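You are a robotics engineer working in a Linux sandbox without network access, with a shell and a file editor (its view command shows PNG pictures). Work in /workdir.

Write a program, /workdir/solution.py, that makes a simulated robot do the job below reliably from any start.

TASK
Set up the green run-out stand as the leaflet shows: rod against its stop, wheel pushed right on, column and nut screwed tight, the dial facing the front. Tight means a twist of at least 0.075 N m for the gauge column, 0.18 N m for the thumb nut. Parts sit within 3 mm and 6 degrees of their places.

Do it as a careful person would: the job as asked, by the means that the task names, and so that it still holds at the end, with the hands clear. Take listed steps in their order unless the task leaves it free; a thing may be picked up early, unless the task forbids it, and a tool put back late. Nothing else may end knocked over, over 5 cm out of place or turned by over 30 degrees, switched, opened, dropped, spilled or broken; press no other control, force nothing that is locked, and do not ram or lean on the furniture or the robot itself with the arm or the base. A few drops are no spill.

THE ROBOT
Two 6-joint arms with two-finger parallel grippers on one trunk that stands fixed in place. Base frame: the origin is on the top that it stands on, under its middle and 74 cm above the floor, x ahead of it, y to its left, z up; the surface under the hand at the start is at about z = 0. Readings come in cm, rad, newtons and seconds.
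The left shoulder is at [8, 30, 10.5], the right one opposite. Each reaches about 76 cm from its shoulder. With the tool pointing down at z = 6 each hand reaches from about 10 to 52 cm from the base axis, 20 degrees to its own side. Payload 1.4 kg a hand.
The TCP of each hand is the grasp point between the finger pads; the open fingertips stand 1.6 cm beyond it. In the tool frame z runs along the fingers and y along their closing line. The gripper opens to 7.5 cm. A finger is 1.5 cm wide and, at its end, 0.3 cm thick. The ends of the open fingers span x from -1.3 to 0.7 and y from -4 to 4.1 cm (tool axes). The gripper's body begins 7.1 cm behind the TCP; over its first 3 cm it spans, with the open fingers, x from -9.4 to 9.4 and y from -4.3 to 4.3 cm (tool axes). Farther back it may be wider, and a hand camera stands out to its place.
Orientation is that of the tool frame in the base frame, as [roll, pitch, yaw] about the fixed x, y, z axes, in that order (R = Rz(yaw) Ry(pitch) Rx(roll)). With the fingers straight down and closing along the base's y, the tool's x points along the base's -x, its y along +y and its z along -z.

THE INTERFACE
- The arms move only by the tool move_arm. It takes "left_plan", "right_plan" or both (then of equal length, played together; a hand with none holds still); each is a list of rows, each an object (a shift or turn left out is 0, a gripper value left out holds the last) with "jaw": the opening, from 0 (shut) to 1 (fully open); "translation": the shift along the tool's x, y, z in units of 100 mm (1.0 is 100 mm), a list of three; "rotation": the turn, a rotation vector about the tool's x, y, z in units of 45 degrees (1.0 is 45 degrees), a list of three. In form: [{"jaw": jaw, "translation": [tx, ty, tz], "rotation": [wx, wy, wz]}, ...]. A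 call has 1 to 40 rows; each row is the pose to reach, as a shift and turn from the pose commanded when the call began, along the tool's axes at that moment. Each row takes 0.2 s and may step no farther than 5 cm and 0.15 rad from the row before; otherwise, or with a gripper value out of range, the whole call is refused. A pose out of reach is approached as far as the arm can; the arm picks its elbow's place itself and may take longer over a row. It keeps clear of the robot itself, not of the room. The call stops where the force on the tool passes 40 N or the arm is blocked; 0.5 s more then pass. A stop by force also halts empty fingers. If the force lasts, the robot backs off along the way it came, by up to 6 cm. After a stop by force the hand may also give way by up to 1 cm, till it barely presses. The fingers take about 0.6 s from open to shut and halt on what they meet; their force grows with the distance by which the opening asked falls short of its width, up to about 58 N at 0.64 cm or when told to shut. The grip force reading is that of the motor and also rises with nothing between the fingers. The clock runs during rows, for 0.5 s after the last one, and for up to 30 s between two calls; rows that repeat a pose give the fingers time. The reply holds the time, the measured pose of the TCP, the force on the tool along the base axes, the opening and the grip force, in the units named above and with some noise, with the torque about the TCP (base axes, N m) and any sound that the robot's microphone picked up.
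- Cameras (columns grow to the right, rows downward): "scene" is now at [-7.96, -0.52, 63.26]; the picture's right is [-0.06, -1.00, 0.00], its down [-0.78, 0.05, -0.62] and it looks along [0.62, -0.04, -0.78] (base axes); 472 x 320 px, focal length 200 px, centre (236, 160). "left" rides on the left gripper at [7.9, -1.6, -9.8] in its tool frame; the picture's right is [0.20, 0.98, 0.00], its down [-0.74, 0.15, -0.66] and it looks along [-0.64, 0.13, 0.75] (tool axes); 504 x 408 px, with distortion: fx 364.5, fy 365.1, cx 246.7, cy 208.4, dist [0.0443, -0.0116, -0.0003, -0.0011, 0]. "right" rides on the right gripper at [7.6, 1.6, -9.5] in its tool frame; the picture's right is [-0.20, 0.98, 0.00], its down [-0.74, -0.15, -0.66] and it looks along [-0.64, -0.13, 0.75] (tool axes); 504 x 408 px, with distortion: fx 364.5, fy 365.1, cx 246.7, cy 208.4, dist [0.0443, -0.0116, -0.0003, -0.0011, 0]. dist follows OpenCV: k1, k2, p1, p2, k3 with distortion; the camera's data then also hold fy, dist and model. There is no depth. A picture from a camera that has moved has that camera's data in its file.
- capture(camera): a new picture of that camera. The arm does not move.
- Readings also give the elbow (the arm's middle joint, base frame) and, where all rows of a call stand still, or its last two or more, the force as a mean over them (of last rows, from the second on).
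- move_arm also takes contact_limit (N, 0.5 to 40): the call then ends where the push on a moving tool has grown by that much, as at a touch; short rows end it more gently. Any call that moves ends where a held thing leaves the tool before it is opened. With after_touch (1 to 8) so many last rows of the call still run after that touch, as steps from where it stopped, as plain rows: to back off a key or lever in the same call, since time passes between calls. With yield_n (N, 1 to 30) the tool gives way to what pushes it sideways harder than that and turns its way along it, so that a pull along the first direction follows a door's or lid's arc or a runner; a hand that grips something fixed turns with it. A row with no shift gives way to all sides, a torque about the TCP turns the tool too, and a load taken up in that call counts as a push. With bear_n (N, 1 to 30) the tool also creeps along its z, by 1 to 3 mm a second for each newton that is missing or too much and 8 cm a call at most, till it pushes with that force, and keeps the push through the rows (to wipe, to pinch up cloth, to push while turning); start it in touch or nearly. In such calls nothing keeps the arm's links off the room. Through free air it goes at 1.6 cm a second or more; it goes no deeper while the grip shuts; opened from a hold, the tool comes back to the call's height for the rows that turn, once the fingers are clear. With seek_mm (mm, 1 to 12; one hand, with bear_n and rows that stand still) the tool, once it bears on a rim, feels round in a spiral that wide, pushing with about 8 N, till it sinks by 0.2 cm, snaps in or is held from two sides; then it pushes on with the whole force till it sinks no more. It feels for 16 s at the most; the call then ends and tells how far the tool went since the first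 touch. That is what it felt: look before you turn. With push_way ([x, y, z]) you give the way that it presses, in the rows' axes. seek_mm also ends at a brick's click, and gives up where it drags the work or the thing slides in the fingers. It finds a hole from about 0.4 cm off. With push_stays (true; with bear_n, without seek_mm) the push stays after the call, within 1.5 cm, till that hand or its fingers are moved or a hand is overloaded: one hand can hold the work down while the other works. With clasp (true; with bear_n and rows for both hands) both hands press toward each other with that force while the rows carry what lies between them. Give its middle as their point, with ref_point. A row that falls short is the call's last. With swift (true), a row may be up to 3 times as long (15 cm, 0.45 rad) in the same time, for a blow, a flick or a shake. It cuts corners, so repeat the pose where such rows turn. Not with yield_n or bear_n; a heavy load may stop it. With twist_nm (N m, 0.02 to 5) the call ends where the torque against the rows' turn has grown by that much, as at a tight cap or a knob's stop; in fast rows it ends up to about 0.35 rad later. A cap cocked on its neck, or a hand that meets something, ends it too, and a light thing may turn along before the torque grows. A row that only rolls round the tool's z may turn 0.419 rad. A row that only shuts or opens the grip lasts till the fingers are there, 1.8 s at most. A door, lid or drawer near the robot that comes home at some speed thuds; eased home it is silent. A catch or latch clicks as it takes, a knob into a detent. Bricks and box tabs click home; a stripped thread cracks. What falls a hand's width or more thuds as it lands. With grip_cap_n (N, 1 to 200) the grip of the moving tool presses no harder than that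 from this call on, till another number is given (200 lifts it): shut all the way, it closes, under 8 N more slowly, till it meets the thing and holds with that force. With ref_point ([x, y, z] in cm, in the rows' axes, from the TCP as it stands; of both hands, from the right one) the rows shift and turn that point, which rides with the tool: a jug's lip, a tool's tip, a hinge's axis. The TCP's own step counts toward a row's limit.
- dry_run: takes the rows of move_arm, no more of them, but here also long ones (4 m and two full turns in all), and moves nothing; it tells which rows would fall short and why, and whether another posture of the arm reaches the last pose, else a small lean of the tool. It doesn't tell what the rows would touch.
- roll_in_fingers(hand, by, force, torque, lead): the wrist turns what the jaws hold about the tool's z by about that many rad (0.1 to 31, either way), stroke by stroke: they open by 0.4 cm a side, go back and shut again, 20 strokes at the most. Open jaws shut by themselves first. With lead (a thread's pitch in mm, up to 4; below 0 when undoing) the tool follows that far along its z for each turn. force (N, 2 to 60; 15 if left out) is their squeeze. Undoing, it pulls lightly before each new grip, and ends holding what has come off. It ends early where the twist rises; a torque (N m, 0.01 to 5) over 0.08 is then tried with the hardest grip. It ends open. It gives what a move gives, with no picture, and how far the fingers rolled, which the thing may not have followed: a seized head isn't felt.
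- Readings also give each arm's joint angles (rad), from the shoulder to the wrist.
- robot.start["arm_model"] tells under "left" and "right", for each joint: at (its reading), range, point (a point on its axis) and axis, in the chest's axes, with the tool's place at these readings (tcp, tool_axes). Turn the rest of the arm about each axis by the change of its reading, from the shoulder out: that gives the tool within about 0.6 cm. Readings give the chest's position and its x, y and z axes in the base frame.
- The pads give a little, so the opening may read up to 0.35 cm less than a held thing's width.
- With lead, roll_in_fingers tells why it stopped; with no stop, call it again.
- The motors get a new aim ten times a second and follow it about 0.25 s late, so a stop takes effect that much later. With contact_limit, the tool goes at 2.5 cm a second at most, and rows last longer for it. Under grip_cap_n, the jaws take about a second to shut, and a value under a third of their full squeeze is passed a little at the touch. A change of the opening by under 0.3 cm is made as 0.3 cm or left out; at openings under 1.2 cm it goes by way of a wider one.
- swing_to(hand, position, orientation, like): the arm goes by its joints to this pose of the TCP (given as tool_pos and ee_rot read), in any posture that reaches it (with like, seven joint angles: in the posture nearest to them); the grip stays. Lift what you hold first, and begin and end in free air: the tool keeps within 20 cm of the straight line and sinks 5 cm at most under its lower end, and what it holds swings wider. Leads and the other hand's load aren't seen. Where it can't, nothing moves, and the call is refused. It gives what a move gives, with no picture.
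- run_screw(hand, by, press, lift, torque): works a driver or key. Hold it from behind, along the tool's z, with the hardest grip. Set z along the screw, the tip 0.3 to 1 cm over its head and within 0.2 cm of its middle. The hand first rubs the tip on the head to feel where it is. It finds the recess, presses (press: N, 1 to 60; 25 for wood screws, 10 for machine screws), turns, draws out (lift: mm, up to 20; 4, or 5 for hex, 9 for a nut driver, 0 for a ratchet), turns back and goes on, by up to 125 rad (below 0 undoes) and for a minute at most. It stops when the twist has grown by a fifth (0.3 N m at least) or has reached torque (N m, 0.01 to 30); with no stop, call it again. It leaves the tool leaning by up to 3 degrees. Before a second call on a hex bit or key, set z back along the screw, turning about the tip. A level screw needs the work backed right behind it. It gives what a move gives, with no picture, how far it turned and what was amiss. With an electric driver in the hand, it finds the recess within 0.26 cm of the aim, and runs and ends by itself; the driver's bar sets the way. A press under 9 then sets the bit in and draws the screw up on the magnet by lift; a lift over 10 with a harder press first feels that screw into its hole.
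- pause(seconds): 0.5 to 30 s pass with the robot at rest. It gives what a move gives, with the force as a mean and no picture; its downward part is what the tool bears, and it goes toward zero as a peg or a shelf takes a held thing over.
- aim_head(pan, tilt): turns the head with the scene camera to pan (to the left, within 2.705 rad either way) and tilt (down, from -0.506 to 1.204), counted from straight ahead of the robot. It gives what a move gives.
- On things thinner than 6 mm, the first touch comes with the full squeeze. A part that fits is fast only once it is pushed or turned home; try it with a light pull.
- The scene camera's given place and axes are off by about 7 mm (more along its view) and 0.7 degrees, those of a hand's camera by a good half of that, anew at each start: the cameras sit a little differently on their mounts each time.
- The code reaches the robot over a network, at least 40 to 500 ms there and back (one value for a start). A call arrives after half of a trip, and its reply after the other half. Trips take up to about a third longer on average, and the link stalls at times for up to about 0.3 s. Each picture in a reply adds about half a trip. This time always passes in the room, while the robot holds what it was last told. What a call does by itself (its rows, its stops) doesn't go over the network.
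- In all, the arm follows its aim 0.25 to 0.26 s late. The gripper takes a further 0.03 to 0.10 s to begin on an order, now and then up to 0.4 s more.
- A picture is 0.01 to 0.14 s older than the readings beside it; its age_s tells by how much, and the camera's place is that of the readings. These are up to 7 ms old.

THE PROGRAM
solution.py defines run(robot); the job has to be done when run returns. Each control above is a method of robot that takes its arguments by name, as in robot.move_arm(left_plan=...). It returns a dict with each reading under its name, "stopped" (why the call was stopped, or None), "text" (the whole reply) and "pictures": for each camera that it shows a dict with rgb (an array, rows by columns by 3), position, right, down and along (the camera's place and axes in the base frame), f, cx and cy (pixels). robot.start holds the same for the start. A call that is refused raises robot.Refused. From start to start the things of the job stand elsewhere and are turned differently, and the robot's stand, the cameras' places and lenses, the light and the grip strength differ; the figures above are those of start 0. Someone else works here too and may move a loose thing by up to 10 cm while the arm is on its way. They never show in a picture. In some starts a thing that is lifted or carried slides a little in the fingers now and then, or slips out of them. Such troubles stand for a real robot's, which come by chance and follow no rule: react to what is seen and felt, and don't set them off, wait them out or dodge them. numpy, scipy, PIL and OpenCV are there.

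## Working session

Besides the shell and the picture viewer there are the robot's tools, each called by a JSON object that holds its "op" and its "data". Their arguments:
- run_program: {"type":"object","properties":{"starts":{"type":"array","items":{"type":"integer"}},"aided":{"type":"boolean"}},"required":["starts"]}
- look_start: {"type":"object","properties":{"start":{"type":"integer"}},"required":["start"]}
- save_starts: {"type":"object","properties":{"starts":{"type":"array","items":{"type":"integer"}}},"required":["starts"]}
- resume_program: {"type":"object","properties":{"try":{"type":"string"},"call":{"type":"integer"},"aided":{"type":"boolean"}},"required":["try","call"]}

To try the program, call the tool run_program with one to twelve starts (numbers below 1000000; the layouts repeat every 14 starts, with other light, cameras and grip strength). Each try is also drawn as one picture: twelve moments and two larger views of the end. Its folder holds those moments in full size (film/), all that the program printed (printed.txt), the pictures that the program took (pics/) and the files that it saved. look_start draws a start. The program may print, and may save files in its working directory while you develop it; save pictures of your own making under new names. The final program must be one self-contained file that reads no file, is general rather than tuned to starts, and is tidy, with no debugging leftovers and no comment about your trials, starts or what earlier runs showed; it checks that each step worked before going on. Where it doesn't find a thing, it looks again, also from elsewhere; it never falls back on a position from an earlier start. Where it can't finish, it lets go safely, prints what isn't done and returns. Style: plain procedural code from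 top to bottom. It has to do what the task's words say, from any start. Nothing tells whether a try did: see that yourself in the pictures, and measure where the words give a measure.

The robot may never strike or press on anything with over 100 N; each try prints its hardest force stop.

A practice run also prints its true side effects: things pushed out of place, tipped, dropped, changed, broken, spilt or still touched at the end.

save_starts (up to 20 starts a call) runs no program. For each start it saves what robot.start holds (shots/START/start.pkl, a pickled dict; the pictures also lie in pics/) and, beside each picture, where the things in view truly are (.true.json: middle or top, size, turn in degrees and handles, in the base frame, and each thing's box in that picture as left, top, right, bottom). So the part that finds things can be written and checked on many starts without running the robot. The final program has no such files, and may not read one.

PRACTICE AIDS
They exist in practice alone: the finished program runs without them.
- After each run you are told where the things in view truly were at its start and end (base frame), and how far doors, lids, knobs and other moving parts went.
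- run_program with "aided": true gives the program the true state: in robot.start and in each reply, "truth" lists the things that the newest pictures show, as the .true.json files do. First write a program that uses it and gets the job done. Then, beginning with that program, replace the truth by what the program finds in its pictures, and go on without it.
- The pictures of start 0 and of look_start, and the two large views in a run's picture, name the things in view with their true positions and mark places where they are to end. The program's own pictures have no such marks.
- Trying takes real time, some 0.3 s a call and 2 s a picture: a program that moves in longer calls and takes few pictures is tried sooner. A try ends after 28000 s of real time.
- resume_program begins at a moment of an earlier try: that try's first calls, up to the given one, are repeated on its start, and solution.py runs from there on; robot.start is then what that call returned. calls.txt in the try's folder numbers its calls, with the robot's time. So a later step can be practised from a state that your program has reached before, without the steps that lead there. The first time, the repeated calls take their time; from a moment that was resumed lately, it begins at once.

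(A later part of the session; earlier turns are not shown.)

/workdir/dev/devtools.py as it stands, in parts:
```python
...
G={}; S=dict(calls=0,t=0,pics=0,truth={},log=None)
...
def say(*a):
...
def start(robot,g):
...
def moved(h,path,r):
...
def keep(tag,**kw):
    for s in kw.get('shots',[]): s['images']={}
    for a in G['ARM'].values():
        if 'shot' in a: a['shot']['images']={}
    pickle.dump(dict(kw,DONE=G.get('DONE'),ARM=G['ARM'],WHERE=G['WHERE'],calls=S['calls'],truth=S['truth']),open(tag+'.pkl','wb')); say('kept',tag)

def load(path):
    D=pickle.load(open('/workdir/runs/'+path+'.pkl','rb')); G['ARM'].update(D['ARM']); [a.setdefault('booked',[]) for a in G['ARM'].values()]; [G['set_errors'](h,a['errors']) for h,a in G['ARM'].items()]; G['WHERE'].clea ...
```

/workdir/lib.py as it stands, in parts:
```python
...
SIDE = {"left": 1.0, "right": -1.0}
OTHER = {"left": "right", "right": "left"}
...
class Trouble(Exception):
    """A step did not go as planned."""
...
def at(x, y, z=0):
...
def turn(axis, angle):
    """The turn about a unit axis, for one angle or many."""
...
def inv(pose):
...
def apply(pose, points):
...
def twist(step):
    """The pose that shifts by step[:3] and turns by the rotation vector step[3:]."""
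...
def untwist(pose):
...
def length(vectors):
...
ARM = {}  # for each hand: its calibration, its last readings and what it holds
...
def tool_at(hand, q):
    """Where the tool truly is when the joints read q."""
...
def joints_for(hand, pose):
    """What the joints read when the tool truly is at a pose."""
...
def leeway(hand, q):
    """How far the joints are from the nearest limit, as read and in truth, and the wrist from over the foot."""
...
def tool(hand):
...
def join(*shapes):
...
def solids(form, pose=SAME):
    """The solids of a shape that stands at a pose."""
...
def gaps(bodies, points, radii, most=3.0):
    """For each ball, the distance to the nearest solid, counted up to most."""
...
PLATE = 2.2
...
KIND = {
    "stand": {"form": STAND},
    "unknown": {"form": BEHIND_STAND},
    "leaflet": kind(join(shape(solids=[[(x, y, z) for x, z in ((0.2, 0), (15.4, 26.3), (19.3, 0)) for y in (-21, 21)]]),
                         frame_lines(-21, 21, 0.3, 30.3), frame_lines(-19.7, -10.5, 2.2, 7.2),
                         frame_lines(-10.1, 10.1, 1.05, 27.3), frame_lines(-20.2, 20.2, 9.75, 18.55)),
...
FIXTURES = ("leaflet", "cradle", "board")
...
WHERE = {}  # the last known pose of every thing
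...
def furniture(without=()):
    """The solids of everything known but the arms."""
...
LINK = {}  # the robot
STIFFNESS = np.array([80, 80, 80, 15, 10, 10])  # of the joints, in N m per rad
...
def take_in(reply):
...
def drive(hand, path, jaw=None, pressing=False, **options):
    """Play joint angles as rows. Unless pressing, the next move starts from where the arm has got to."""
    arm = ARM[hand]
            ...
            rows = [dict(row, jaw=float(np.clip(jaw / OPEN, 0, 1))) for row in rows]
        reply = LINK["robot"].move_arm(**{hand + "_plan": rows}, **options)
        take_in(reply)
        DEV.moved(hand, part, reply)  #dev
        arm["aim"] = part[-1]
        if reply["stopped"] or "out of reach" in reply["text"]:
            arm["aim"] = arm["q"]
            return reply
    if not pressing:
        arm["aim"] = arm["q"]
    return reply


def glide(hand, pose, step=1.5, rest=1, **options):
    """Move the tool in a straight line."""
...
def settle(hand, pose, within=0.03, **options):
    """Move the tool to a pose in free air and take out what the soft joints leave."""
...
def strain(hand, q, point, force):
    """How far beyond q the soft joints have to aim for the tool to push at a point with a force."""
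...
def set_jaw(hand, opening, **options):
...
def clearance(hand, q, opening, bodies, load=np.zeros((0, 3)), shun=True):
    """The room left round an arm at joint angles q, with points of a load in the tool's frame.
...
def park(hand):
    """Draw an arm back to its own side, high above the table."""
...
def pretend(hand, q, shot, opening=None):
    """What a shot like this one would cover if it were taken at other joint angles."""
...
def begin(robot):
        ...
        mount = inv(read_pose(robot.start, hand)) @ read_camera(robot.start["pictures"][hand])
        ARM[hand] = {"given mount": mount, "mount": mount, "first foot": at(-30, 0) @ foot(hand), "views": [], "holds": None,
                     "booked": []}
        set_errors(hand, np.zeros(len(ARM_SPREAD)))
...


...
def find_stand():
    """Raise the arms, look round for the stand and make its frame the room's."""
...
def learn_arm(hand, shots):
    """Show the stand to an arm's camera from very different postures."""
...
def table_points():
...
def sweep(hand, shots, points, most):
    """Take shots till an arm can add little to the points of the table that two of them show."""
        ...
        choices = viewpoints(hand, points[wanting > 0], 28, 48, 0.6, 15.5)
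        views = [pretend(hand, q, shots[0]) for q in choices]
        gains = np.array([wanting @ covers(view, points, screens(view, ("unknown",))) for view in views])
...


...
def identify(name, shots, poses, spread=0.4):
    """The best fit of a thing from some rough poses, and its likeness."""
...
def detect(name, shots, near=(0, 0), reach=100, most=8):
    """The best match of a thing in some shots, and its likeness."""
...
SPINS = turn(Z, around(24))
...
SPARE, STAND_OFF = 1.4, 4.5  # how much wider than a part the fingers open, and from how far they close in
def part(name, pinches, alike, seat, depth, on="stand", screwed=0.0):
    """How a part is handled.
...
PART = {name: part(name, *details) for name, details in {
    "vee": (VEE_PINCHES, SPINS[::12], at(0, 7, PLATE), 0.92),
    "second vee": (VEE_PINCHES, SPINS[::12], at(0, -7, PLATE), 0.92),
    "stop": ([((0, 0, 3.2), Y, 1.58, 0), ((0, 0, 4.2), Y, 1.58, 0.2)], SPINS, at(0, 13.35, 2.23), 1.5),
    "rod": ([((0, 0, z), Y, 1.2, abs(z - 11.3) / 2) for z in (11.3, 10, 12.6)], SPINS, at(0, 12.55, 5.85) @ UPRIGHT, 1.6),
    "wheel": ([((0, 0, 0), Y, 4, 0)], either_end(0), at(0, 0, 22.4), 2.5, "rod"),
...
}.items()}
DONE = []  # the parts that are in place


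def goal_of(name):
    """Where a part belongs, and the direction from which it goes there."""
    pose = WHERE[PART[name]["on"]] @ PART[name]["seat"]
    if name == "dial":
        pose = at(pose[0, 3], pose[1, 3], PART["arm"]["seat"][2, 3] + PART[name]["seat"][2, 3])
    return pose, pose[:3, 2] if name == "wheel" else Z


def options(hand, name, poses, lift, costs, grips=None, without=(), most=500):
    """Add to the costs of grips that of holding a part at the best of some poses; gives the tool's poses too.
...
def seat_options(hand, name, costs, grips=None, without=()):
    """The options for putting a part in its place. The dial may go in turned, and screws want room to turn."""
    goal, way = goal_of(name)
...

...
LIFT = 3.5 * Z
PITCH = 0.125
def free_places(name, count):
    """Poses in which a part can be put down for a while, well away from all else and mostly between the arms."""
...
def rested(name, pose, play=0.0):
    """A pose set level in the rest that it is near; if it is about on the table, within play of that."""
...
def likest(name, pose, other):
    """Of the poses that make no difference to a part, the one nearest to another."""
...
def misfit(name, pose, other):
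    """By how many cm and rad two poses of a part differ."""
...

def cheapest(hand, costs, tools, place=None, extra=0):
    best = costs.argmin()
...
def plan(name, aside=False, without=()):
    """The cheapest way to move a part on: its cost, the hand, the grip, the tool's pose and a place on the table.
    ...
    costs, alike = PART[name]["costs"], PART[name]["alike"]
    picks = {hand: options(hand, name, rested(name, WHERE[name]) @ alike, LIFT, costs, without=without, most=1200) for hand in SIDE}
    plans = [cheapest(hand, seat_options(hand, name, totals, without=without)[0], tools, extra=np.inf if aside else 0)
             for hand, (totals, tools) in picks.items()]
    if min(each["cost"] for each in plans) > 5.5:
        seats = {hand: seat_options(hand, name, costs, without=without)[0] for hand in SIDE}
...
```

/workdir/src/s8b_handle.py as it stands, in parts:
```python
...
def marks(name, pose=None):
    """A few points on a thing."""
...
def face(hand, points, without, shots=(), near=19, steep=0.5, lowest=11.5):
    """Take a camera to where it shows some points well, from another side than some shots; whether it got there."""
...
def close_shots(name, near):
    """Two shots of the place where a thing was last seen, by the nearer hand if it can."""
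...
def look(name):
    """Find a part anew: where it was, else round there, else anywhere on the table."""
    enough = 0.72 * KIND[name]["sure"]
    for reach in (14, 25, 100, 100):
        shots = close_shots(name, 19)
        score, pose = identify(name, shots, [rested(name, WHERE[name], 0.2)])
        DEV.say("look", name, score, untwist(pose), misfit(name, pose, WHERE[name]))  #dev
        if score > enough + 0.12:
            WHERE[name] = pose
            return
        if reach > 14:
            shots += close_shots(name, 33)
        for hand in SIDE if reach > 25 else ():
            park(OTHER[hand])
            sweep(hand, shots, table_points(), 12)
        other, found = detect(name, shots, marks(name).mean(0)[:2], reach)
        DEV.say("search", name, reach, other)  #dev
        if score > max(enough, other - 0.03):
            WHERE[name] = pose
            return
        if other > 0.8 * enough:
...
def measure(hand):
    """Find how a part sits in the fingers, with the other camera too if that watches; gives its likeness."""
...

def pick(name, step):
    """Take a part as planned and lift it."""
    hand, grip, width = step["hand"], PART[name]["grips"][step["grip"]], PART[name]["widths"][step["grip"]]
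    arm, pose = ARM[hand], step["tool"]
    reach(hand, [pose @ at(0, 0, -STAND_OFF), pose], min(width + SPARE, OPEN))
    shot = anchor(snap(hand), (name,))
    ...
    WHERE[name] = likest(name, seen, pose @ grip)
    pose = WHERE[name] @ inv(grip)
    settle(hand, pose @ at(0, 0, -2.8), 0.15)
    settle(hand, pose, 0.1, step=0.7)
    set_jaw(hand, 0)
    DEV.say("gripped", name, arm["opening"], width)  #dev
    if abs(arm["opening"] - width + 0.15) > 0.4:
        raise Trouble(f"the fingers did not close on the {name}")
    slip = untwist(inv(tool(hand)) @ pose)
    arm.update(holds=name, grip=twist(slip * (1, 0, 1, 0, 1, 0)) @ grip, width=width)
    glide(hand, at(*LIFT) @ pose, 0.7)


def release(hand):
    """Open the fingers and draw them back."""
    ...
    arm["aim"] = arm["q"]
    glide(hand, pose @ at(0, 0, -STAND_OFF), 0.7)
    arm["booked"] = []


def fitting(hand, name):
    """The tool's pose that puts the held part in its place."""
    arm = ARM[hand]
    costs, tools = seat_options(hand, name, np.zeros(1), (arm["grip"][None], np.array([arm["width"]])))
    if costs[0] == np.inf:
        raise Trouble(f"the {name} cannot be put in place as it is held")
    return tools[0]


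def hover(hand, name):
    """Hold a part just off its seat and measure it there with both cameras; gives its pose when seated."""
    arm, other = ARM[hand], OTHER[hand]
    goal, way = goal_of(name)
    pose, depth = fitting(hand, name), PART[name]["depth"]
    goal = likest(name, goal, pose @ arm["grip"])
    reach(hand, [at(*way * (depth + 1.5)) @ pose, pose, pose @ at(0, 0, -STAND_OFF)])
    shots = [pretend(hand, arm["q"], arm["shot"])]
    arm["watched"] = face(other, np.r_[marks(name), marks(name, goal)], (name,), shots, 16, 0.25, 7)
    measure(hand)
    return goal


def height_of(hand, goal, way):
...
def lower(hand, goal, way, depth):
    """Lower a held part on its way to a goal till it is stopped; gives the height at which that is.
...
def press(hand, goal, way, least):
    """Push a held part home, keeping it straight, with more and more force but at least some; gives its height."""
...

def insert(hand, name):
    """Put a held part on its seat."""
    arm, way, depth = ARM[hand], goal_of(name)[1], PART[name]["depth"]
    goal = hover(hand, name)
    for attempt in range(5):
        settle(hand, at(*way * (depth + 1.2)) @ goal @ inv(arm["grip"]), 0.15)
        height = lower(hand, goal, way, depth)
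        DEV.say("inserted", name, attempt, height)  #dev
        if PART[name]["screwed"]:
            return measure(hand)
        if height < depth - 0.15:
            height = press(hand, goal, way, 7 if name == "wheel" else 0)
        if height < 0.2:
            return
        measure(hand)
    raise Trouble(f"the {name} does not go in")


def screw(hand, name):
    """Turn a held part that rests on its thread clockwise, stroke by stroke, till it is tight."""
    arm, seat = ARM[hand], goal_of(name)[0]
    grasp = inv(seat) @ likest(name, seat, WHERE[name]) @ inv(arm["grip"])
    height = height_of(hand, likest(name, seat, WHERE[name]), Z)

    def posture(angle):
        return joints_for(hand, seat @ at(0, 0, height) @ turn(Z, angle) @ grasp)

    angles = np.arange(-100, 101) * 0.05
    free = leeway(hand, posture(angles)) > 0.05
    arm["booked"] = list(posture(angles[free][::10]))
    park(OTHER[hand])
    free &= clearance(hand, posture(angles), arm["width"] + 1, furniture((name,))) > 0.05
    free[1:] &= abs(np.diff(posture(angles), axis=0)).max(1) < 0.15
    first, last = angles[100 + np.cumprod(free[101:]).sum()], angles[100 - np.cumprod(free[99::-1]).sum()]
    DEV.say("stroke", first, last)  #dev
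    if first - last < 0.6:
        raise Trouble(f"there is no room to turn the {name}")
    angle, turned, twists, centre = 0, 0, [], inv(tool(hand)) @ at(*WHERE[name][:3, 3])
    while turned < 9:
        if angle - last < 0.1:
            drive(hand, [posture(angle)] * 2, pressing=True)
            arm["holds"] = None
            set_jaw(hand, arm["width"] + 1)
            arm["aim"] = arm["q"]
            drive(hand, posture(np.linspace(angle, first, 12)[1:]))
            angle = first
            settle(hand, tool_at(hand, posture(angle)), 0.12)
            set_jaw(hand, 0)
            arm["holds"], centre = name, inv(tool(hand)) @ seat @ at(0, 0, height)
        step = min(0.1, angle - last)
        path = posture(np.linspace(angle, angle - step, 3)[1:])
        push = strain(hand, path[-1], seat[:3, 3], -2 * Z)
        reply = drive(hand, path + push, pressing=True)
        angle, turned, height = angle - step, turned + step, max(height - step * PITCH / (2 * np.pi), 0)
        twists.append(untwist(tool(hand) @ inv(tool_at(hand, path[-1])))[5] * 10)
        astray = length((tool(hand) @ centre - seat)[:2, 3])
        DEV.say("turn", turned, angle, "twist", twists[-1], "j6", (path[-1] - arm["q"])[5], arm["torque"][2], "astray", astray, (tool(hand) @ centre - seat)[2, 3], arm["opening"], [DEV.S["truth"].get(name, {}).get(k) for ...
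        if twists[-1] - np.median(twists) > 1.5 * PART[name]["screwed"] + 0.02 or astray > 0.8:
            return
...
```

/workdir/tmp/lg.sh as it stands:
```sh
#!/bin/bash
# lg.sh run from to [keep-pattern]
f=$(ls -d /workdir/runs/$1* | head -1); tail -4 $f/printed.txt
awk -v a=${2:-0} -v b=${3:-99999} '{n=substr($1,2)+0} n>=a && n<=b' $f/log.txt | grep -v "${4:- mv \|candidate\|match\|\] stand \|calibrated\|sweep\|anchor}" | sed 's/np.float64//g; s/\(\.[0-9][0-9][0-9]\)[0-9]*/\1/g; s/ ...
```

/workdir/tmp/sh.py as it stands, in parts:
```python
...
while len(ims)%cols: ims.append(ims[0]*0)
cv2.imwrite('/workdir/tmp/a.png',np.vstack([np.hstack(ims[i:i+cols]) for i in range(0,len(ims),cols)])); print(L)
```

```bash
cd /workdir; grep "\] turn\|stroke\|look\|sound\|crack\|hear" runs/029_start0/log.txt | awk '/\] turn/{printf "%s %s tw %s j6 %s Tz %s as %s h %s %s %s\n",$5,$6,$8,$10,$11,$13,$14,$16,$17; next}{print}' | awk 'NR<3 || NR>24 && NR<60 || NR%4==0' | cut -c1-120; grep " mv " runs/029_start0/log.txt | sed 's/.* w [0-9.]* [0-9.]*//' | sort | uniq -c
```

```text
[718 1477s cpu1] stroke 2.8 -0.1
0.1 -0.1 tw 0.045 j6 0.003 Tz 0.09 as 0.055 h 1.733 [116.0, [10.9,
0.3 2.6 tw 0.072 j6 0.009 Tz 0.01 as 0.042 h 0.069 [105.0, [10.9,
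0.7 2.2 tw 0.113 j6 0.013 Tz 0.04 as 0.044 h 0.03 [82.0, [10.8,
1.1 1.8 tw 0.082 j6 0.007 Tz 0.13 as 0.121 h 0.019 [59.0, [10.8,
1.5 1.4 tw 0.071 j6 0.006 Tz 0.05 as 0.086 h -0.024 [35.0, [10.8,
1.9 1.0 tw 0.129 j6 0.014 Tz 0.06 as 0.032 h -0.032 [13.0, [10.8,
2.3 0.6 tw 0.089 j6 0.011 Tz 0.11 as 0.008 h -0.024 [-10.0, [10.8,
2.4 0.5 tw 0.132 j6 0.016 Tz 0.15 as 0.052 h -0.036 [-16.0, [10.8,
2.5 0.4 tw 0.094 j6 0.013 Tz 0.2 as 0.005 h -0.066 [-22.0, [10.8,
2.6 0.3 tw 0.187 j6 0.019 Tz 0.34 as 0.122 h -0.03 [-27.0, [10.8,
2.7 0.2 tw 0.216 j6 0.026 Tz 0.25 as 0.06 h -0.036 [-32.0, [10.8,
2.8 0.1 tw 0.304 j6 0.038 Tz 0.44 as 0.074 h 0.008 [-37.0, [10.8,
2.9 -0.0 tw 0.446 j6 0.053 Tz 0.45 as 0.092 h -0.053 [-41.0, [10.8,
3.0 2.7 tw 0.359 j6 0.039 Tz 0.35 as 0.07 h 0.016 [-41.0, [10.8,
3.1 2.6 tw 0.484 j6 0.051 Tz 0.46 as 0.115 h 0.002 [-41.0, [10.8,
3.2 2.5 tw 0.432 j6 0.047 Tz 0.38 as 0.173 h -0.009 [-41.0, [10.8,
3.3 2.4 tw 0.296 j6 0.03 Tz 0.38 as 0.22 h -0.021 [-42.0, [10.8,
3.4 2.3 tw 0.455 j6 0.047 Tz 0.42 as 0.25 h -0.039 [-42.0, [10.8,
3.5 2.2 tw 0.382 j6 0.037 Tz 0.43 as 0.325 h -0.046 [-42.0, [10.8,
3.6 2.1 tw 0.532 j6 0.052 Tz 0.42 as 0.347 h -0.058 [-42.0, [10.8,
3.7 2.0 tw 0.485 j6 0.047 Tz 0.4 as 0.384 h -0.077 [-42.0, [10.8,
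3.8 1.9 tw 0.373 j6 0.036 Tz 0.28 as 0.403 h -0.094 [-42.0, [10.8,
3.9 1.8 tw 0.477 j6 0.045 Tz 0.38 as 0.428 h -0.115 [-42.0, [10.8,
4.0 1.7 tw 0.509 j6 0.05 Tz 0.4 as 0.412 h -0.133 [-43.0, [10.8,
4.1 1.6 tw 0.468 j6 0.046 Tz 0.44 as 0.382 h -0.145 [-43.0, [10.8,
4.2 1.5 tw 0.513 j6 0.049 Tz 0.47 as 0.383 h -0.137 [-43.0, [10.8,
4.3 1.4 tw 0.36 j6 0.035 Tz 0.35 as 0.362 h -0.132 [-43.0, [10.8,
4.4 1.3 tw 0.385 j6 0.041 Tz 0.43 as 0.331 h -0.18 [-43.0, [10.8,
4.5 1.2 tw 0.476 j6 0.049 Tz 0.39 as 0.272 h -0.153 [-43.0, [10.8,
4.6 1.1 tw 0.437 j6 0.042 Tz 0.5 as 0.18 h -0.174 [-43.0, [10.8,
4.7 1.0 tw 0.519 j6 0.052 Tz 0.56 as 0.097 h -0.198 [-44.0, [10.8,
4.8 0.9 tw 0.427 j6 0.043 Tz 0.42 as 0.031 h -0.172 [-44.0, [10.8,
4.9 0.8 tw 0.38 j6 0.038 Tz 0.4 as 0.061 h -0.196 [-44.0, [10.8,
5.0 0.7 tw 0.409 j6 0.045 Tz 0.3 as 0.096 h -0.18 [-44.0, [10.8,
5.1 0.6 tw 0.357 j6 0.038 Tz 0.38 as 0.029 h -0.199 [-44.0, [10.8,
5.2 0.5 tw 0.461 j6 0.048 Tz 0.63 as 0.109 h -0.186 [-44.0, [10.8,
5.3 0.4 tw 0.453 j6 0.047 Tz 0.56 as 0.1 h -0.247 [-44.0, [10.8,
5.4 0.3 tw 0.314 j6 0.037 Tz 0.34 as 0.054 h -0.177 [-45.0, [10.8,
5.5 0.2 tw 0.398 j6 0.044 Tz 0.38 as 0.045 h -0.185 [-45.0, [10.8,
5.6 0.1 tw 0.368 j6 0.04 Tz 0.41 as 0.06 h -0.195 [-45.0, [10.8,
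5.7 -0.0 tw 0.414 j6 0.048 Tz 0.43 as 0.079 h -0.191 [-45.0, [10.8,
5.8 2.7 tw 0.43 j6 0.049 Tz 0.41 as 0.022 h -0.044 [-45.0, [10.8,
5.9 2.6 tw 0.507 j6 0.053 Tz 0.49 as 0.18 h -0.092 [-45.0, [10.8,
6.3 2.2 tw 0.539 j6 0.057 Tz 0.46 as 0.204 h -0.072 [-46.0, [10.8,
6.7 1.8 tw 0.488 j6 0.048 Tz 0.32 as 0.291 h -0.144 [-46.0, [10.8,
7.1 1.4 tw 0.621 j6 0.062 Tz 0.51 as 0.226 h -0.218 [-47.0, [10.8,
7.5 1.0 tw 0.539 j6 0.055 Tz 0.53 as 0.216 h -0.236 [-47.0, [10.8,
7.9 0.6 tw 0.531 j6 0.058 Tz 0.49 as 0.111 h -0.198 [-48.0, [10.8,
8.3 0.2 tw 0.36 j6 0.042 Tz 0.34 as 0.032 h -0.167 [-49.0, [10.8,
8.7 2.6 tw 0.416 j6 0.044 Tz 0.37 as 0.029 h -0.101 [-49.0, [10.8,
9.1 2.2 tw 0.534 j6 0.054 Tz 0.39 as 0.194 h -0.097 [-49.0, [10.8,
    116  
```

```bash
cd /workdir && python - <<'E'
import sys; sys.path.insert(0,'tmp'); from sub import sub
s=open('src/s8b_handle.py').read()
a=s.index('def screw('); 
s=s[:a]+'''def screw(hand, name):
    """Turn a held part that rests on its thread clockwise, stroke by stroke, till it stays hard to turn."""
    arm, seat = ARM[hand], goal_of(name)[0]
    goal = likest(name, seat, WHERE[name])
    grasp, height = inv(seat) @ goal @ inv(arm["grip"]), height_of(hand, goal, Z)

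    def posture(angle):
        return joints_for(hand, seat @ at(0, 0, height) @ turn(Z, angle) @ grasp)

    angles = np.arange(-100, 101) * 0.05
    free = leeway(hand, posture(angles)) > 0.05
    arm["booked"] = list(posture(angles[free][::10]))
    park(OTHER[hand])
    free &= clearance(hand, posture(angles), arm["width"] + 1, furniture((name,))) > 0.05
    free[1:] &= abs(np.diff(posture(angles), axis=0)).max(1) < 0.15
    first, last = angles[100 + np.cumprod(free[101:]).sum()], angles[100 - np.cumprod(free[99::-1]).sum()]
    DEV.say("stroke", first, last)  #dev
    if first - last < 0.6:
        raise Trouble(f"there is no room to turn the {name}")
    angle, turned, hard, twists, axis = 0, 0, 0, [0.08] * 3, inv(tool(hand)) @ goal
    while hard < 2:
        if angle - last < 0.1:
            drive(hand, [posture(angle)] * 2, pressing=True)
            arm["holds"] = None
            set_jaw(hand, arm["width"] + 1)
            arm["aim"] = arm["q"]
            drive(hand, posture(np.linspace(angle, first, 12)[1:]))
            settle(hand, tool_at(hand, posture(first)), 0.12)
            close_on(hand, name, at(0, 0, height) @ goal)
            angle, axis = first, inv(tool(hand)) @ goal
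        step = min(0.15 if hard else max(0.3, 1.5 * height), angle - last)
        path = posture(np.linspace(angle, angle - step, 4)[1:])
        drive(hand, path + strain(hand, path[-1], seat[:3, 3], -2 * Z), pressing=True)
        angle, turned, height = angle - step, turned + step, max(height - step * PITCH / (2 * np.pi), 0)
        lag = untwist(tool(hand) @ inv(tool_at(hand, path[-1])))[5]
        twists.append((2 * STIFFNESS[5] * lag + arm["torque"][2]) / 3)
        grown, astray = twists[-1] - np.median(twists), length((tool(hand) @ axis - goal)[:2, 3])
        hard = hard + 1 if grown > 0.05 + 0.9 * PART[name]["screwed"] else 0
        DEV.say("turn", turned, angle, "twist", twists[-1], grown, lag, arm["torque"][2], "astray", astray, height, arm["opening"], [DEV.S["truth"].get(name, {}).get(k) for k in ("yaw", "foot_top_z")])  #dev
        if astray > 0.6 and max(twists[-4:]) - np.median(twists) > PART[name]["screwed"]:
            break  # it rolls in the fingers, so it is as tight as they can make it
        if astray > 0.6 or turned > 60:
            raise Trouble(f"the {name} does not get tight")
    TIGHT.append(name)


def put_down(hand, name, place):
    """Leave a held part on the table."""
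    arm = ARM[hand]
    costs, tools = options(hand, name, place @ PART[name]["alike"], 2 * Z, np.zeros(1), held(hand))
    if costs[0] == np.inf:
        raise Trouble(f"the {name} cannot be put down as it is held")
    goal = tools[0] @ arm["grip"]
    reach(hand, [at(0, 0, 2) @ tools[0], tools[0]])
    measure(hand)
    settle(hand, at(0, 0, 1.5) @ goal @ inv(arm["grip"]), 0.2)
    lower(hand, goal, Z, 0.3)
    release(hand)


def let_go(hand):
    """Free a hand after trouble. What it holds is left on its pin, on a free spot or where it came from."""
    arm, name = ARM[hand], ARM[hand]["holds"]
    for place in [*free_places(name, 24), arm["source"]] if name and not engaged(name) else []:
        try:
            if arm["holds"]:
                put_down(hand, name, place)
        except Trouble as trouble:
            DEV.say("let go", trouble)  #dev
            continue
    if arm["close"]:
        release(hand)
    arm["booked"] = []
'''
open('src/s8b_handle.py','w').write(s)

sub('s8b','''def pick(name, step):
    """Take a part as planned and lift it."""
    hand, grip, width = step["hand"], PART[name]["grips"][step["grip"]], PART[name]["widths"][step["grip"]]
    arm, pose = ARM[hand], step["tool"]
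''','''def close_on(hand, name, pose):
    """Shut the fingers on a part that is at a pose, and which they centre between them."""
    arm = ARM[hand]
    set_jaw(hand, 0)
    DEV.say("gripped", name, arm["opening"], arm["width"])  #dev
    if abs(arm["opening"] - arm["width"] + 0.15) > 0.4:
        raise Trouble(f"the fingers did not close on the {name}")
    slip = untwist(inv(tool(hand)) @ likest(name, pose, tool(hand) @ arm["grip"]) @ inv(arm["grip"]))
    arm.update(holds=name, grip=twist(slip * (1, 0, 1, 0, 1, 0)) @ arm["grip"])
    WHERE[name] = tool(hand) @ arm["grip"]


def pick(name, step):
    """Take a part as planned and lift it, unless it is already on its pin."""
    hand, grip, width = step["hand"], PART[name]["grips"][step["grip"]], PART[name]["widths"][step["grip"]]
    arm, pose, lift = ARM[hand], step["tool"], not engaged(name)
''')
sub('s8b','''    pose = WHERE[name] @ inv(grip)
    settle(hand, pose @ at(0, 0, -2.8), 0.15)
    settle(hand, pose, 0.1, step=0.7)
    set_jaw(hand, 0)
    DEV.say("gripped", name, arm["opening"], width)  #dev
    if abs(arm["opening"] - width + 0.15) > 0.4:
        raise Trouble(f"the fingers did not close on the {name}")
    slip = untwist(inv(tool(hand)) @ pose)
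    arm.update(holds=name, grip=twist(slip * (1, 0, 1, 0, 1, 0)) @ grip, width=width)
    glide(hand, at(*LIFT) @ pose, 0.7)
''','''    pose = WHERE[name] @ inv(grip)
    arm.update(grip=grip, width=width, source=WHERE[name], close=True, watched=False)
    settle(hand, pose @ at(0, 0, -2.8), 0.15)
    settle(hand, pose, 0.1, step=0.7)
    close_on(hand, name, WHERE[name])
    if lift:
        glide(hand, at(*LIFT) @ pose, 0.7)
''')
sub('s8b','''    glide(hand, pose @ at(0, 0, -STAND_OFF), 0.7)
    arm["booked"] = []


def fitting(hand, name):
    """The tool's pose that puts the held part in its place."""
    arm = ARM[hand]
    costs, tools = seat_options(hand, name, np.zeros(1), (arm["grip"][None], np.array([arm["width"]])))
    if costs[0] == np.inf:
        raise Trouble(f"the {name} cannot be put in place as it is held")
    return tools[0]


def hover(hand, name):
    """Hold a part just off its seat and measure it there with both cameras; gives its pose when seated."""
    arm, other = ARM[hand], OTHER[hand]
    goal, way = goal_of(name)
    pose, depth = fitting(hand, name), PART[name]["depth"]
    goal = likest(name, goal, pose @ arm["grip"])
    reach(hand, [at(*way * (depth + 1.5)) @ pose, pose, pose @ at(0, 0, -STAND_OFF)])
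    shots = [pretend(hand, arm["q"], arm["shot"])]
    arm["watched"] = face(other, np.r_[marks(name), marks(name, goal)], (name,), shots, 16, 0.25, 7)
    measure(hand)
    return goal
''','''    arm.update(booked=[], close=False)
    glide(hand, pose @ at(0, 0, -STAND_OFF), 0.7)


def held(hand):
    return ARM[hand]["grip"][None], np.array([ARM[hand]["width"]])


def hover(hand, name):
    """Hold a part just off its seat and measure it there with both cameras; gives its pose when seated."""
    arm, (goal, way) = ARM[hand], goal_of(name)
    if engaged(name):
        goal = likest(name, goal, WHERE[name])
    else:
        costs, (pose,) = seat_options(hand, name, np.zeros(1), held(hand))
        if costs[0] == np.inf:
            raise Trouble(f"the {name} cannot be put in place as it is held")
        goal = likest(name, goal, pose @ arm["grip"])
        reach(hand, [at(*way * (PART[name]["depth"] + 1.5)) @ pose, pose, pose @ at(0, 0, -STAND_OFF)])
    shots = [pretend(hand, arm["q"], arm["shot"])]
    arm["watched"] = face(OTHER[hand], np.r_[marks(name), marks(name, goal)], (name,), shots, 16, 0.25, 7)
    if measure(hand) < 0.5 * KIND[name]["sure"]:
        raise Trouble(f"the {name} has shifted in the fingers")
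    return goal
''')
s=open('src/s8b_handle.py').read()
a=s.index('def insert('); b=s.index('def screw(')
s=s[:a]+'''def insert(hand, name):
    """Put a held part on its seat, or on its thread. The rod is laid down short of its stop and then pushed."""
    arm, way, depth = ARM[hand], goal_of(name)[1], PART[name]["depth"]
    seat = hover(hand, name)
    goal = at(0, -0.3) @ seat if name == "rod" else seat
    for attempt in range(5):
        if attempt or not engaged(name):
            settle(hand, at(*way * (depth + 1.2)) @ goal @ inv(arm["grip"]), 0.15)
        if attempt:
            measure(hand)
        height = lower(hand, goal, way, depth)
        DEV.say("inserted", name, attempt, height)  #dev
        if height < depth - 0.4 and PART[name]["screwed"]:
            return
        if height < depth - 0.15 and not PART[name]["screwed"]:
            height = press(hand, goal, way, 7 if name == "wheel" else 0)
        if height < 0.2:
            if name == "rod":
                press(hand, seat, -Y, 2)
            return
    glide(hand, at(*way * (depth + 2)) @ goal @ inv(arm["grip"]), 0.7)
    raise Trouble(f"the {name} does not go in")


'''+s[b:]
open('src/s8b_handle.py','w').write(s)

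sub('s8b','''    enough = 0.72 * KIND[name]["sure"]
    for reach in (14, 25, 100, 100):
        shots = close_shots(name, 19)
        score, pose = identify(name, shots, [rested(name, WHERE[name], 0.2)])
        DEV.say("look", name, score, untwist(pose), misfit(name, pose, WHERE[name]))  #dev
        if score > enough + 0.12:
            WHERE[name] = pose
            return
        if reach > 14:
            shots += close_shots(name, 33)
        for hand in SIDE if reach > 25 else ():
            park(OTHER[hand])
            sweep(hand, shots, table_points(), 12)
        other, found = detect(name, shots, marks(name).mean(0)[:2], reach)
''','''    enough = 0.72 * KIND[name]["sure"]
    for reach in (14, 25, 100, 100, 100):
        shots, score, pose, middle = [], 0, None, (0, 0)
        if name in WHERE:
            shots, middle = close_shots(name, 19), marks(name).mean(0)[:2]
            score, pose = identify(name, shots, [rested(name, WHERE[name], 0.2)])
            DEV.say("look", name, score, untwist(pose), misfit(name, pose, WHERE[name]))  #dev
            if score > enough + 0.12:
                WHERE[name] = pose
                return
            shots += close_shots(name, 33) if reach > 14 else []
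        if reach > 25 or name not in WHERE:
            reach = 100
            for hand in SIDE:
                park(OTHER[hand])
                sweep(hand, shots, table_points(), 12)
        other, found = detect(name, shots, middle, reach)
''')
sub('s6','views = [pretend(hand, q, shots[0]) for q in choices]','views = [pretend(hand, q, ARM[hand]["shot"]) for q in choices]')
sub('s6','''"views": [], "holds": None,
                     "booked": []}''','''"views": [],
                     "holds": None, "close": False, "booked": []}''')
sub('s8a','''DONE = []  # the parts that are in place
''','''DONE, TIGHT = [], []  # the parts that are in place, and those that have been screwed tight
''')
sub('s8a','''    """The options for putting a part in its place. The dial may go in turned, and screws want room to turn."""''','''    """The options for putting a part in its place. Screws want room to turn."""''')
sub('s8a','''    if name == "dial":
        turned, others = options(hand, name, goal @ SPINS, lift, costs + 2, grips, without)
        totals, tools = np.minimum(totals, turned), np.where((totals < turned)[:, None, None], tools, others)
''','')
sub('s8a','''def cheapest(''','''def engaged(name):
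    """Whether a part is on its pin, in its hole or on its thread, however far."""
    if PART[name]["on"] not in ["stand"] + DONE:
        return False
    goal, way = goal_of(name)
    pose = likest(name, WHERE[name], goal)
    height = (pose - goal)[:3, 3] @ way
    return (length((pose - goal)[:3, 3] - height * way) < 0.45 and -0.6 < height < PART[name]["depth"] - 0.4
            and length(untwist(inv(goal) @ pose)[3:5 if name == "dial" else 6]) < 0.12)


def cheapest(''')
sub('s8a','''    picks = {hand: options(hand, name, rested(name, WHERE[name]) @ alike, LIFT, costs, without=without, most=1200) for hand in SIDE}
''','''    picks = {hand: pick_options(hand, name, without) for hand in SIDE}
''')
sub('s8a','''    if min(each["cost"] for each in plans) > 5.5:''','''    if min(each["cost"] for each in plans) > 5.5 and not engaged(name):''')
sub('s8a','''def cheapest(''','''def pick_options(hand, name, without=()):
    poses = rested(name, WHERE[name]) @ PART[name]["alike"]
    return options(hand, name, poses, LIFT * (not engaged(name)), PART[name]["costs"], without=without, most=1200)


def cheapest(''')
sub('s5','''        reply = LINK["robot"].move_arm(**{hand + "_plan": rows}, **options)
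        take_in(reply)
        DEV.moved(hand, part, reply)  #dev
        arm["aim"] = part[-1]
''','''        try:
            reply = LINK["robot"].move_arm(**{hand + "_plan": rows}, **options)
        except LINK["robot"].Refused as refusal:
            raise Trouble(f"the {hand} arm refused a move: {refusal}") from refusal
        take_in(reply)
        DEV.moved(hand, part, reply)  #dev
        arm["aim"], name = part[-1], arm["holds"]
        if name and arm["opening"] < 0.2:
            arm.update(holds=None, aim=arm["q"])
            WHERE[name] = at(*tool(hand)[:2, 3]) @ KIND[name]["rests"][0]
            raise Trouble(f"the {name} has slipped out of the fingers")
''')
E
cat > src/s9_main.py <<'E'


# ---------------------------------------------------------------- the job

def survey():
    """Calibrate the arms and find everything on the table."""
    shots = find_stand()
    for hand in SIDE:
        learn_arm(hand, shots)
        sweep(hand, shots, table_points(), 10)
        park(hand)
    for attempt in range(2):
        for name in FIXTURES + ("vee", "second vee", "stop", "wheel", "rod", "sleeve", "nut", "dial", "arm", "column"):
            if name not in WHERE:
                score, pose = detect(name, shots)
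                DEV.say("found", name, score, pose is not None and untwist(pose))  #dev
                if score > 0.55 * KIND[name]["sure"]:
                    WHERE[name] = pose
        if "leaflet" in WHERE:
            WHERE.pop("unknown", None)
        if attempt or all(name in WHERE for name in FIXTURES + tuple(PART)):
            break
        more = []
        for hand in SIDE:
            sweep(hand, more, table_points(), 10)
            park(hand)
        shots += more
    DEV.keep("survey", shots=shots)  #dev


def loose(but):
    return [name for name in PART if name in WHERE and name not in DONE and name != but]


def touches(name, poses, other, margin):
    """Whether a part at any of some poses comes within a margin of another thing."""
    return gaps(solids(KIND[other]["form"], WHERE[other]), apply(poses, KIND[name]["hull"]), 0).min() < margin


def lying_on(name):
    """The loose parts that a part would run into if it were lifted."""
    lifted = at(0, 0, np.linspace(1, LIFT[2], 6)) @ WHERE[name]
    return [other for other in loose(name) if touches(name, lifted, other, 0)
            and marks(other)[:, 2].mean() > marks(name)[:, 2].mean()]


def in_the_way(name):
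    """The loose parts that lie on the stand, or where a part has to pass to its seat."""
    goal, way = goal_of(name)
    passing = at(*np.outer(np.linspace(0, PART[name]["depth"] + 2, 5), way).T) @ goal
    return [other for other in loose(name) if touches(name, passing, other, 1)
            or (touches(other, WHERE[other], "stand", 0.3) and marks(other)[:, 2].mean() > PLATE)]


def shut_in(name):
    """Whether no hand could take a loose part once the parts before it are in place."""
    now = dict(WHERE)
    for earlier in list(PART)[:list(PART).index(name)]:
        WHERE[earlier] = goal_of(earlier)[0]
    costs = [pick_options(hand, name, loose(name)[loose(name).index(earlier) + 1:] if False else ())[0].min() for hand in SIDE]
    WHERE.clear()
    WHERE.update(now)
    return min(costs) == np.inf


def in_place(name):
    """Whether a part was last seen in its place; the wheel's is on a rod that is against the stop."""
    goal = PART["rod"]["seat"] @ PART[name]["seat"] if name == "wheel" else goal_of(name)[0]
    shift, angle = misfit(name, WHERE[name], goal)
    DEV.say("in place?", name, shift, angle)  #dev
    return shift < 0.24 and angle < 0.08 and (name in TIGHT or not PART[name]["screwed"])


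def move(name, aside=False, waiting=()):
    """Bring a part to its place, or just aside, after whatever hinders that; the waiting parts stay."""
    for attempt in range(9):
        try:
            look(name)
            if not aside and in_place(name):
                return
            hindering = lying_on(name) + ([] if aside else in_the_way(name))
            step = plan(name, aside)
            DEV.say("plan", name, aside, hindering, step["cost"], step["hand"], untwist(step["tool"]), step["place"] is not None and untwist(step["place"]))  #dev
            if step["cost"] == np.inf and not hindering:
                hindering = [other for other in loose(name) if touches(name, WHERE[name], other, 2.9)
                             and plan(name, aside, (other,))["cost"] < np.inf]
            hindering = [other for other in hindering if other not in waiting]
            if hindering:
                move(hindering[0], True, (name, *waiting))
                continue
            if step["cost"] == np.inf:
                raise Trouble(f"no hand can get at the {name}")
            pick(name, step)
            if step["place"] is not None:
                put_down(step["hand"], name, step["place"])
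                if aside:
                    return
                continue
            insert(step["hand"], name)
            if PART[name]["screwed"]:
                screw(step["hand"], name)
            release(step["hand"])
        except Trouble as trouble:
            print(f"Trying again: {trouble}.")
            DEV.say("trouble", trouble)  #dev
            for hand in SIDE:
                let_go(hand)
    raise Trouble(f"the {name} could not be moved where it should go")


def assemble():
    for name in PART:
        if name in WHERE and name not in DONE and shut_in(name):
            move(name, True)
    for name in PART:
        if name not in DONE:
            move(name)
            DONE.append(name)
            DEV.keep(name)  #dev


def run(robot):
    robot = DEV.start(robot, globals())  #dev
    begin(robot)
    try:
        survey()
        assemble()
        print("The stand is set up.")
    except Trouble as trouble:
        print(f"Stopped, as {trouble}. Not done: {', '.join(name for name in PART if name not in DONE)}.")
    for hand in SIDE:
        try:
            let_go(hand)
            park(hand)
        except Trouble as trouble:
            print(f"The {hand} arm stays where it is, as {trouble}.")
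E
python - <<'E'
import sys; sys.path.insert(0,'/workdir/tmp'); from sub import sub
sub('s9','costs = [pick_options(hand, name, loose(name)[loose(name).index(earlier) + 1:] if False else ())[0].min() for hand in SIDE]','costs = [pick_options(hand, name, list(PART)[list(PART).index(name):])[0].min() for hand in SIDE]')
sub('/workdir/dev/devtools.py',"DONE=G.get('DONE'),","DONE=G.get('DONE'),TIGHT=G.get('TIGHT'),")
sub('/workdir/dev/devtools.py',"G['DONE'][:]=D.get('DONE') or [];","G['DONE'][:]=D.get('DONE') or []; G['TIGHT'][:]=D.get('TIGHT') or []; [a.setdefault('close',bool(a['holds'])) for a in G['ARM'].values()];")
E
cat > dev/main_r.py <<'E'

def run(robot):
    robot = DEV.start(robot, globals()); LINK['robot'] = robot
    DEV.load(open('/workdir/tmp/resume.txt').read().strip())
    try:
        assemble()
        print("The stand is set up.")
    except Trouble as trouble:
        print(trouble)
    for hand in SIDE:
        let_go(hand); park(hand)
E
echo 029_start0/nut > tmp/resume.txt; grep kept runs/029_start0/log.txt; python build.py dev/main_r.py
```

```text
[836 1652s cpu2] kept nut
1884 lines
```

{"op": "resume_program", "data": {"try": "029_start0", "call": 836, "aided": true}}

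```text
start 0: the program ran to its end; ended at 2132 s after 208 calls; force stops 0; side effects: none; picture: runs/030_start0/film.png
truly, at the start (base frame, cm): dowelled vee block middle [16.1, 18.8, 2.3], turned 64.0 degrees; dowelled vee block middle [27.0, 30.6, 2.3], turned 95.0 degrees; end stop middle [38.2, -38.0, 3.7], turned -84.0 degrees; test rod middle [44.4, 32.6, 3.2], turned -79.0 degrees; turning wheel middle [38.5, 27.4, 4.2], turned -79.0 degrees; height sleeve middle [47.4, -17.2, 2.5], turned -88.0 degrees; gauge arm middle [43.7, -28.8, 0.7], turned -90.0 degrees; dial gauge middle [40.0, -13.8, 3.2], turned -112.0 degrees; gauge column middle [16.2, -24.1, 0.9], turned -147.0 degrees; thumb nut middle [29.5, -28.2, 0.8], turned 48.0 degrees; cradle board middle [40.9, 31.9, 1.6], turned -79.0 degrees; gauge board middle [42.2, -37.6, 2.8], turned -84.0 degrees; leaflet middle [62.4, 2.1, 13.3], turned -90.0 degrees
truly, at the end (base frame, cm): dowelled vee block middle [30.0, 3.5, 4.5], turned 90.0 degrees; dowelled vee block middle [30.0, -10.5, 4.5], turned 90.0 degrees; end stop middle [30.0, 9.9, 4.9], turned 33.0 degrees; test rod middle [30.0, -2.8, 5.9], turned -90.0 degrees; turning wheel middle [30.0, -13.2, 5.8], turned -90.0 degrees; height sleeve middle [37.0, -3.5, 6.9], turned -106.0 degrees; gauge arm middle [35.9, -3.4, 10.1], turned -91.0 degrees; dial gauge middle [16.0, -7.5, 1.0], turned 56.0 degrees; gauge column middle [37.0, -3.5, 7.3], turned -32.0 degrees; thumb nut middle [37.0, -3.5, 11.6], turned -49.0 degrees; gauge board middle [42.1, -37.6, 2.8], turned -84.0 degrees; cradle board middle [40.9, 31.9, 1.6], turned -79.0 degrees
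Trying again: the dial is not where it was.
Trying again: the left arm finds no free way.
the dial could not be moved where it should go
```

```bash
cd /workdir; W=200 tmp/lg.sh 030 0 9999 ' mv \|candidate\|match\|anchor\|lower'
```

```text
Trying again: the dial is not where it was.
Trying again: the left arm finds no free way.
the dial could not be moved where it should go
[840 1662s] look dial 0.531 [-11.977 0.281 1.13 1.913 -0.616 1.883] ((0.431), (0.038))
[840 1662s] in place? dial 17.351 2.754
[840 1662s] plan dial False [] 16.654 right [-11.935 0.254 2.17 3.005 -0.915 0. ] [-14.901 -2.417 1.02 1.491 -0.999 1.491]
[842 1669s] stand-off dial 0.429 0.102 0.044 [-11.927 0.349 1.13 1.876 -0.586 1.876]
[845 1675s] gripped dial 5.15 5.25
[848 1680s] measure dial 0.4 [-0.007 0.008 -0.004 0.001 0. -0.007] [91] [197]
[848 1680s] measure dial 0.506 [ 0.142 0.076 -0.069 0.028 -0.012 -0.003] [133] [197]
[848 1680s] held dial [-14.82 -2.382 3.201 1.503 -1.031 1.506]
[861 1704s] look dial 0.509 [-14.898 -2.25 1.409 1.573 -0.926 1.437] ((0.238), (0.096))
[861 1704s] in place? dial 19.206 2.323
[861 1704s] plan dial False [] 16.433 right [-14.776 -2.299 2.552 2.603 -1.671 -0.117] [-12.713 1.772 1.02 1.135 -1.255 1.135]
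[863 1716s] stand-off dial 0.486 0.121 0.038 [-14.872 -2.371 1.409 1.548 -0.95 1.411]
[869 1725s] gripped dial 5.2 5.25
[872 1730s] measure dial 0.44 [ 0.016 -0.012 0.015 0.003 0.002 -0.011] [101] [208]
[872 1730s] measure dial 0.469 [-0.018 0.017 -0.025 0.009 0.028 -0.005] [117] [203]
[872 1730s] held dial [-13.015 1.782 3.291 1.121 -1.238 1.159]
[887 1755s] look dial 0.509 [-12.562 1.979 1.059 1.193 -1.288 1.14 ] ((0.553), (0.056))
[887 1755s] in place? dial 17.46 2.093
[887 1755s] plan dial False [] 16.66 right [-12.579 1.731 2.144 -2.053 2.199 0.18 ] [-12.901 4.982 1.02 0.879 -1.386 0.879]
[889 1762s] stand-off dial 0.475 0.096 0.07 [-12.576 1.894 1.059 1.126 -1.26 1.126]
[892 1768s] gripped dial 5.15 5.25
[895 1772s] measure dial 0.456 [ 0.033 0.008 0.026 -0.001 0.001 -0.006] [107] [198]
[895 1772s] measure dial 0.5 [ 0.027 -0.007 -0.028 0.003 -0.023 -0.016] [123] [197]
[895 1772s] held dial [-12.824 4.841 3.163 0.903 -1.397 0.886]
[912 1805s] look dial 0.522 [-12.955 5.15 1.175 0.868 -1.421 0.947] ((0.241), (0.070))
[912 1805s] in place? dial 18.237 1.916
[912 1805s] plan dial False [] 16.866 left [-12.935 5.195 2.17 -2.627 -1.723 -0. ] [-14.42 6.447 1.02 1.111 -1.269 1.111]
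[914 1816s] stand-off dial 0.008 0.01 0.066 [-12.948 5.146 1.175 0.908 -1.373 0.908]
[914 1816s] trouble the dial is not where it was
[918 1823s] look dial 0.012 [-10.781 6.45 1.179 -1.428 0.127 -2.338] ((1.225), (2.229))
[918 1823s] search dial 14 0.443
[922 1844s] look dial 0.423 [-16.304 10.568 1.346 0.87 -1.401 0.949] ((0.232), (0.025))
[927 1861s] search dial 25 0.539
[932 1883s] look dial 0.492 [-16.337 10.531 1.093 0.845 -1.361 0.943] ((0.129), (0.093))
[932 1883s] in place? dial 22.908 1.859
[932 1883s] plan dial False [] 16.853 left [-16.297 10.622 1.97 -2.634 -1.712 -0. ] [-14.919 3.634 1.02 0.58 -1.492 0.58 ]
[934 1893s] stand-off dial 0.449 0.154 0.061 [-16.29 10.675 1.093 0.895 -1.379 0.895]
[938 1900s] gripped dial 5.15 5.25
[939 1902s] no route left [ 1.343 0.273 1.847 1.065 1.515 -1.083]
[939 1902s] trouble the left arm finds no free way
[941 1908s] measure dial 0.358 [-0.021 -0.017 -0.017 -0.001 -0.001 -0.009] [92] [205]
[941 1908s] measure dial 0.414 [ 0.038 -0.047 0.024 -0.008 -0.034 0.003] [101] [203]
[941 1908s] held dial [-10.139 21.657 3.311 0.996 -1.289 1.05 ]
[953 1928s] no route left [ 1.212 -0.697 2.291 1.4 1.916 0.683]
[955 1935s] look dial 0.536 [-9.869 21.845 1.164 1.004 -1.293 1.062] ((0.114), (0.039))
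[955 1935s] in place? dial 27.257 1.951
[955 1935s] plan dial False [] 16.704 left [-9.857 21.894 2.17 -2.465 -1.947 -0. ] [-13.231 5.896 1.02 2.192 -0.063 2.192]
[957 1942s] stand-off dial 0.483 0.048 0.039 [-9.841 21.83 1.164 1.032 -1.312 1.032]
[960 1948s] gripped dial 5.15 5.25
[963 1958s] measure dial 0.44 [ 0.008 -0.02 0.007 0.001 -0.001 -0.003] [97] [205]
[963 1958s] measure dial 0.449 [-0.006 -0.065 -0.042 -0.017 -0.026 0.005] [113] [204]
[963 1958s] held dial [-12.879 5.813 3.353 2.157 -0.088 2.237]
[976 1980s] look dial 0.524 [-13.082 6.021 1.043 2.143 -0.001 2.246] ((0.289), (0.061))
[976 1980s] in place? dial 19.282 3.105
[976 1980s] plan dial False [] 17.288 left [-13.132 6.023 2.17 -0.041 -3.141 -0. ] [-13.243 15.575 1.02 -1.926 -0.517 -1.926]
[978 1989s] stand-off dial 0.489 0.094 0.062 [-13.164 6.031 1.043 2.192 -0.064 2.192]
[983 1997s] gripped dial 5.15 5.25
[986 2004s] measure dial 0.489 [-0.009 -0.003 -0.008 0.001 -0.002 -0.006] [99] [204]
[986 2004s] measure dial 0.473 [-0.025 0.011 -0.039 -0.003 -0.029 -0.009] [111] [204]
[986 2004s] held dial [-13.081 15.65 3.31 -1.907 -0.527 -1.936]
[1000 2030s] look dial 0.538 [-13.186 15.629 1.19 -1.872 -0.562 -1.96 ] ((0.258), (0.060))
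[1000 2030s] in place? dial 23.618 2.768
[1000 2030s] plan dial False [] 17.011 left [-13.228 15.603 2.17 0.857 -3.022 0. ] [-13.699 11.926 1.02 1.49 -0.999 1.49 ]
[1002 2041s] stand-off dial 0.573 0.157 0.054 [-13.299 15.518 1.19 -1.925 -0.519 -1.925]
[1005 2046s] gripped dial 5.15 5.25
[1008 2053s] measure dial 0.425 [ 0.037 -0.007 0.025 0.001 -0.003 -0.002] [88] [205]
[1008 2053s] measure dial 0.507 [ 0.122 -0.036 0.002 -0.004 -0.024 0.004] [145] [205]
[1008 2053s] held dial [-13.55 11.822 3.271 1.464 -0.978 1.52 ]
[1022 2078s] look dial 0.556 [-13.665 11.759 1.1 1.455 -0.967 1.498] ((0.375), (0.042))
[1022 2078s] in place? dial 22.189 2.301
[1022 2078s] plan dial False [] 16.79 right [-13.572 11.528 2.144 -2.516 1.699 0.22 ] [-12.36 -5.097 1.02 1.883 -0.576 1.883]
[1022 2078s] no route left [ 0. -0.35 1.45 1.3 1.571 0. ]
[1025 2094s] stand-off dial 0.449 0.076 0.045 [-13.704 11.82 1.1 1.474 -1.013 1.474]
[1028 2099s] gripped dial 5.17 5.25
[1032 2108s] measure dial 0.384 [-0.064 0.024 -0.054 0.001 0.001 -0.01 ] [83] [196]
[1032 2108s] measure dial 0.386 [ 0.03 0.08 -0.05 0.032 -0.041 -0.019] [98] [197]
[1032 2108s] held dial [-12.637 -5.016 3.446 1.935 -0.634 1.882]
```

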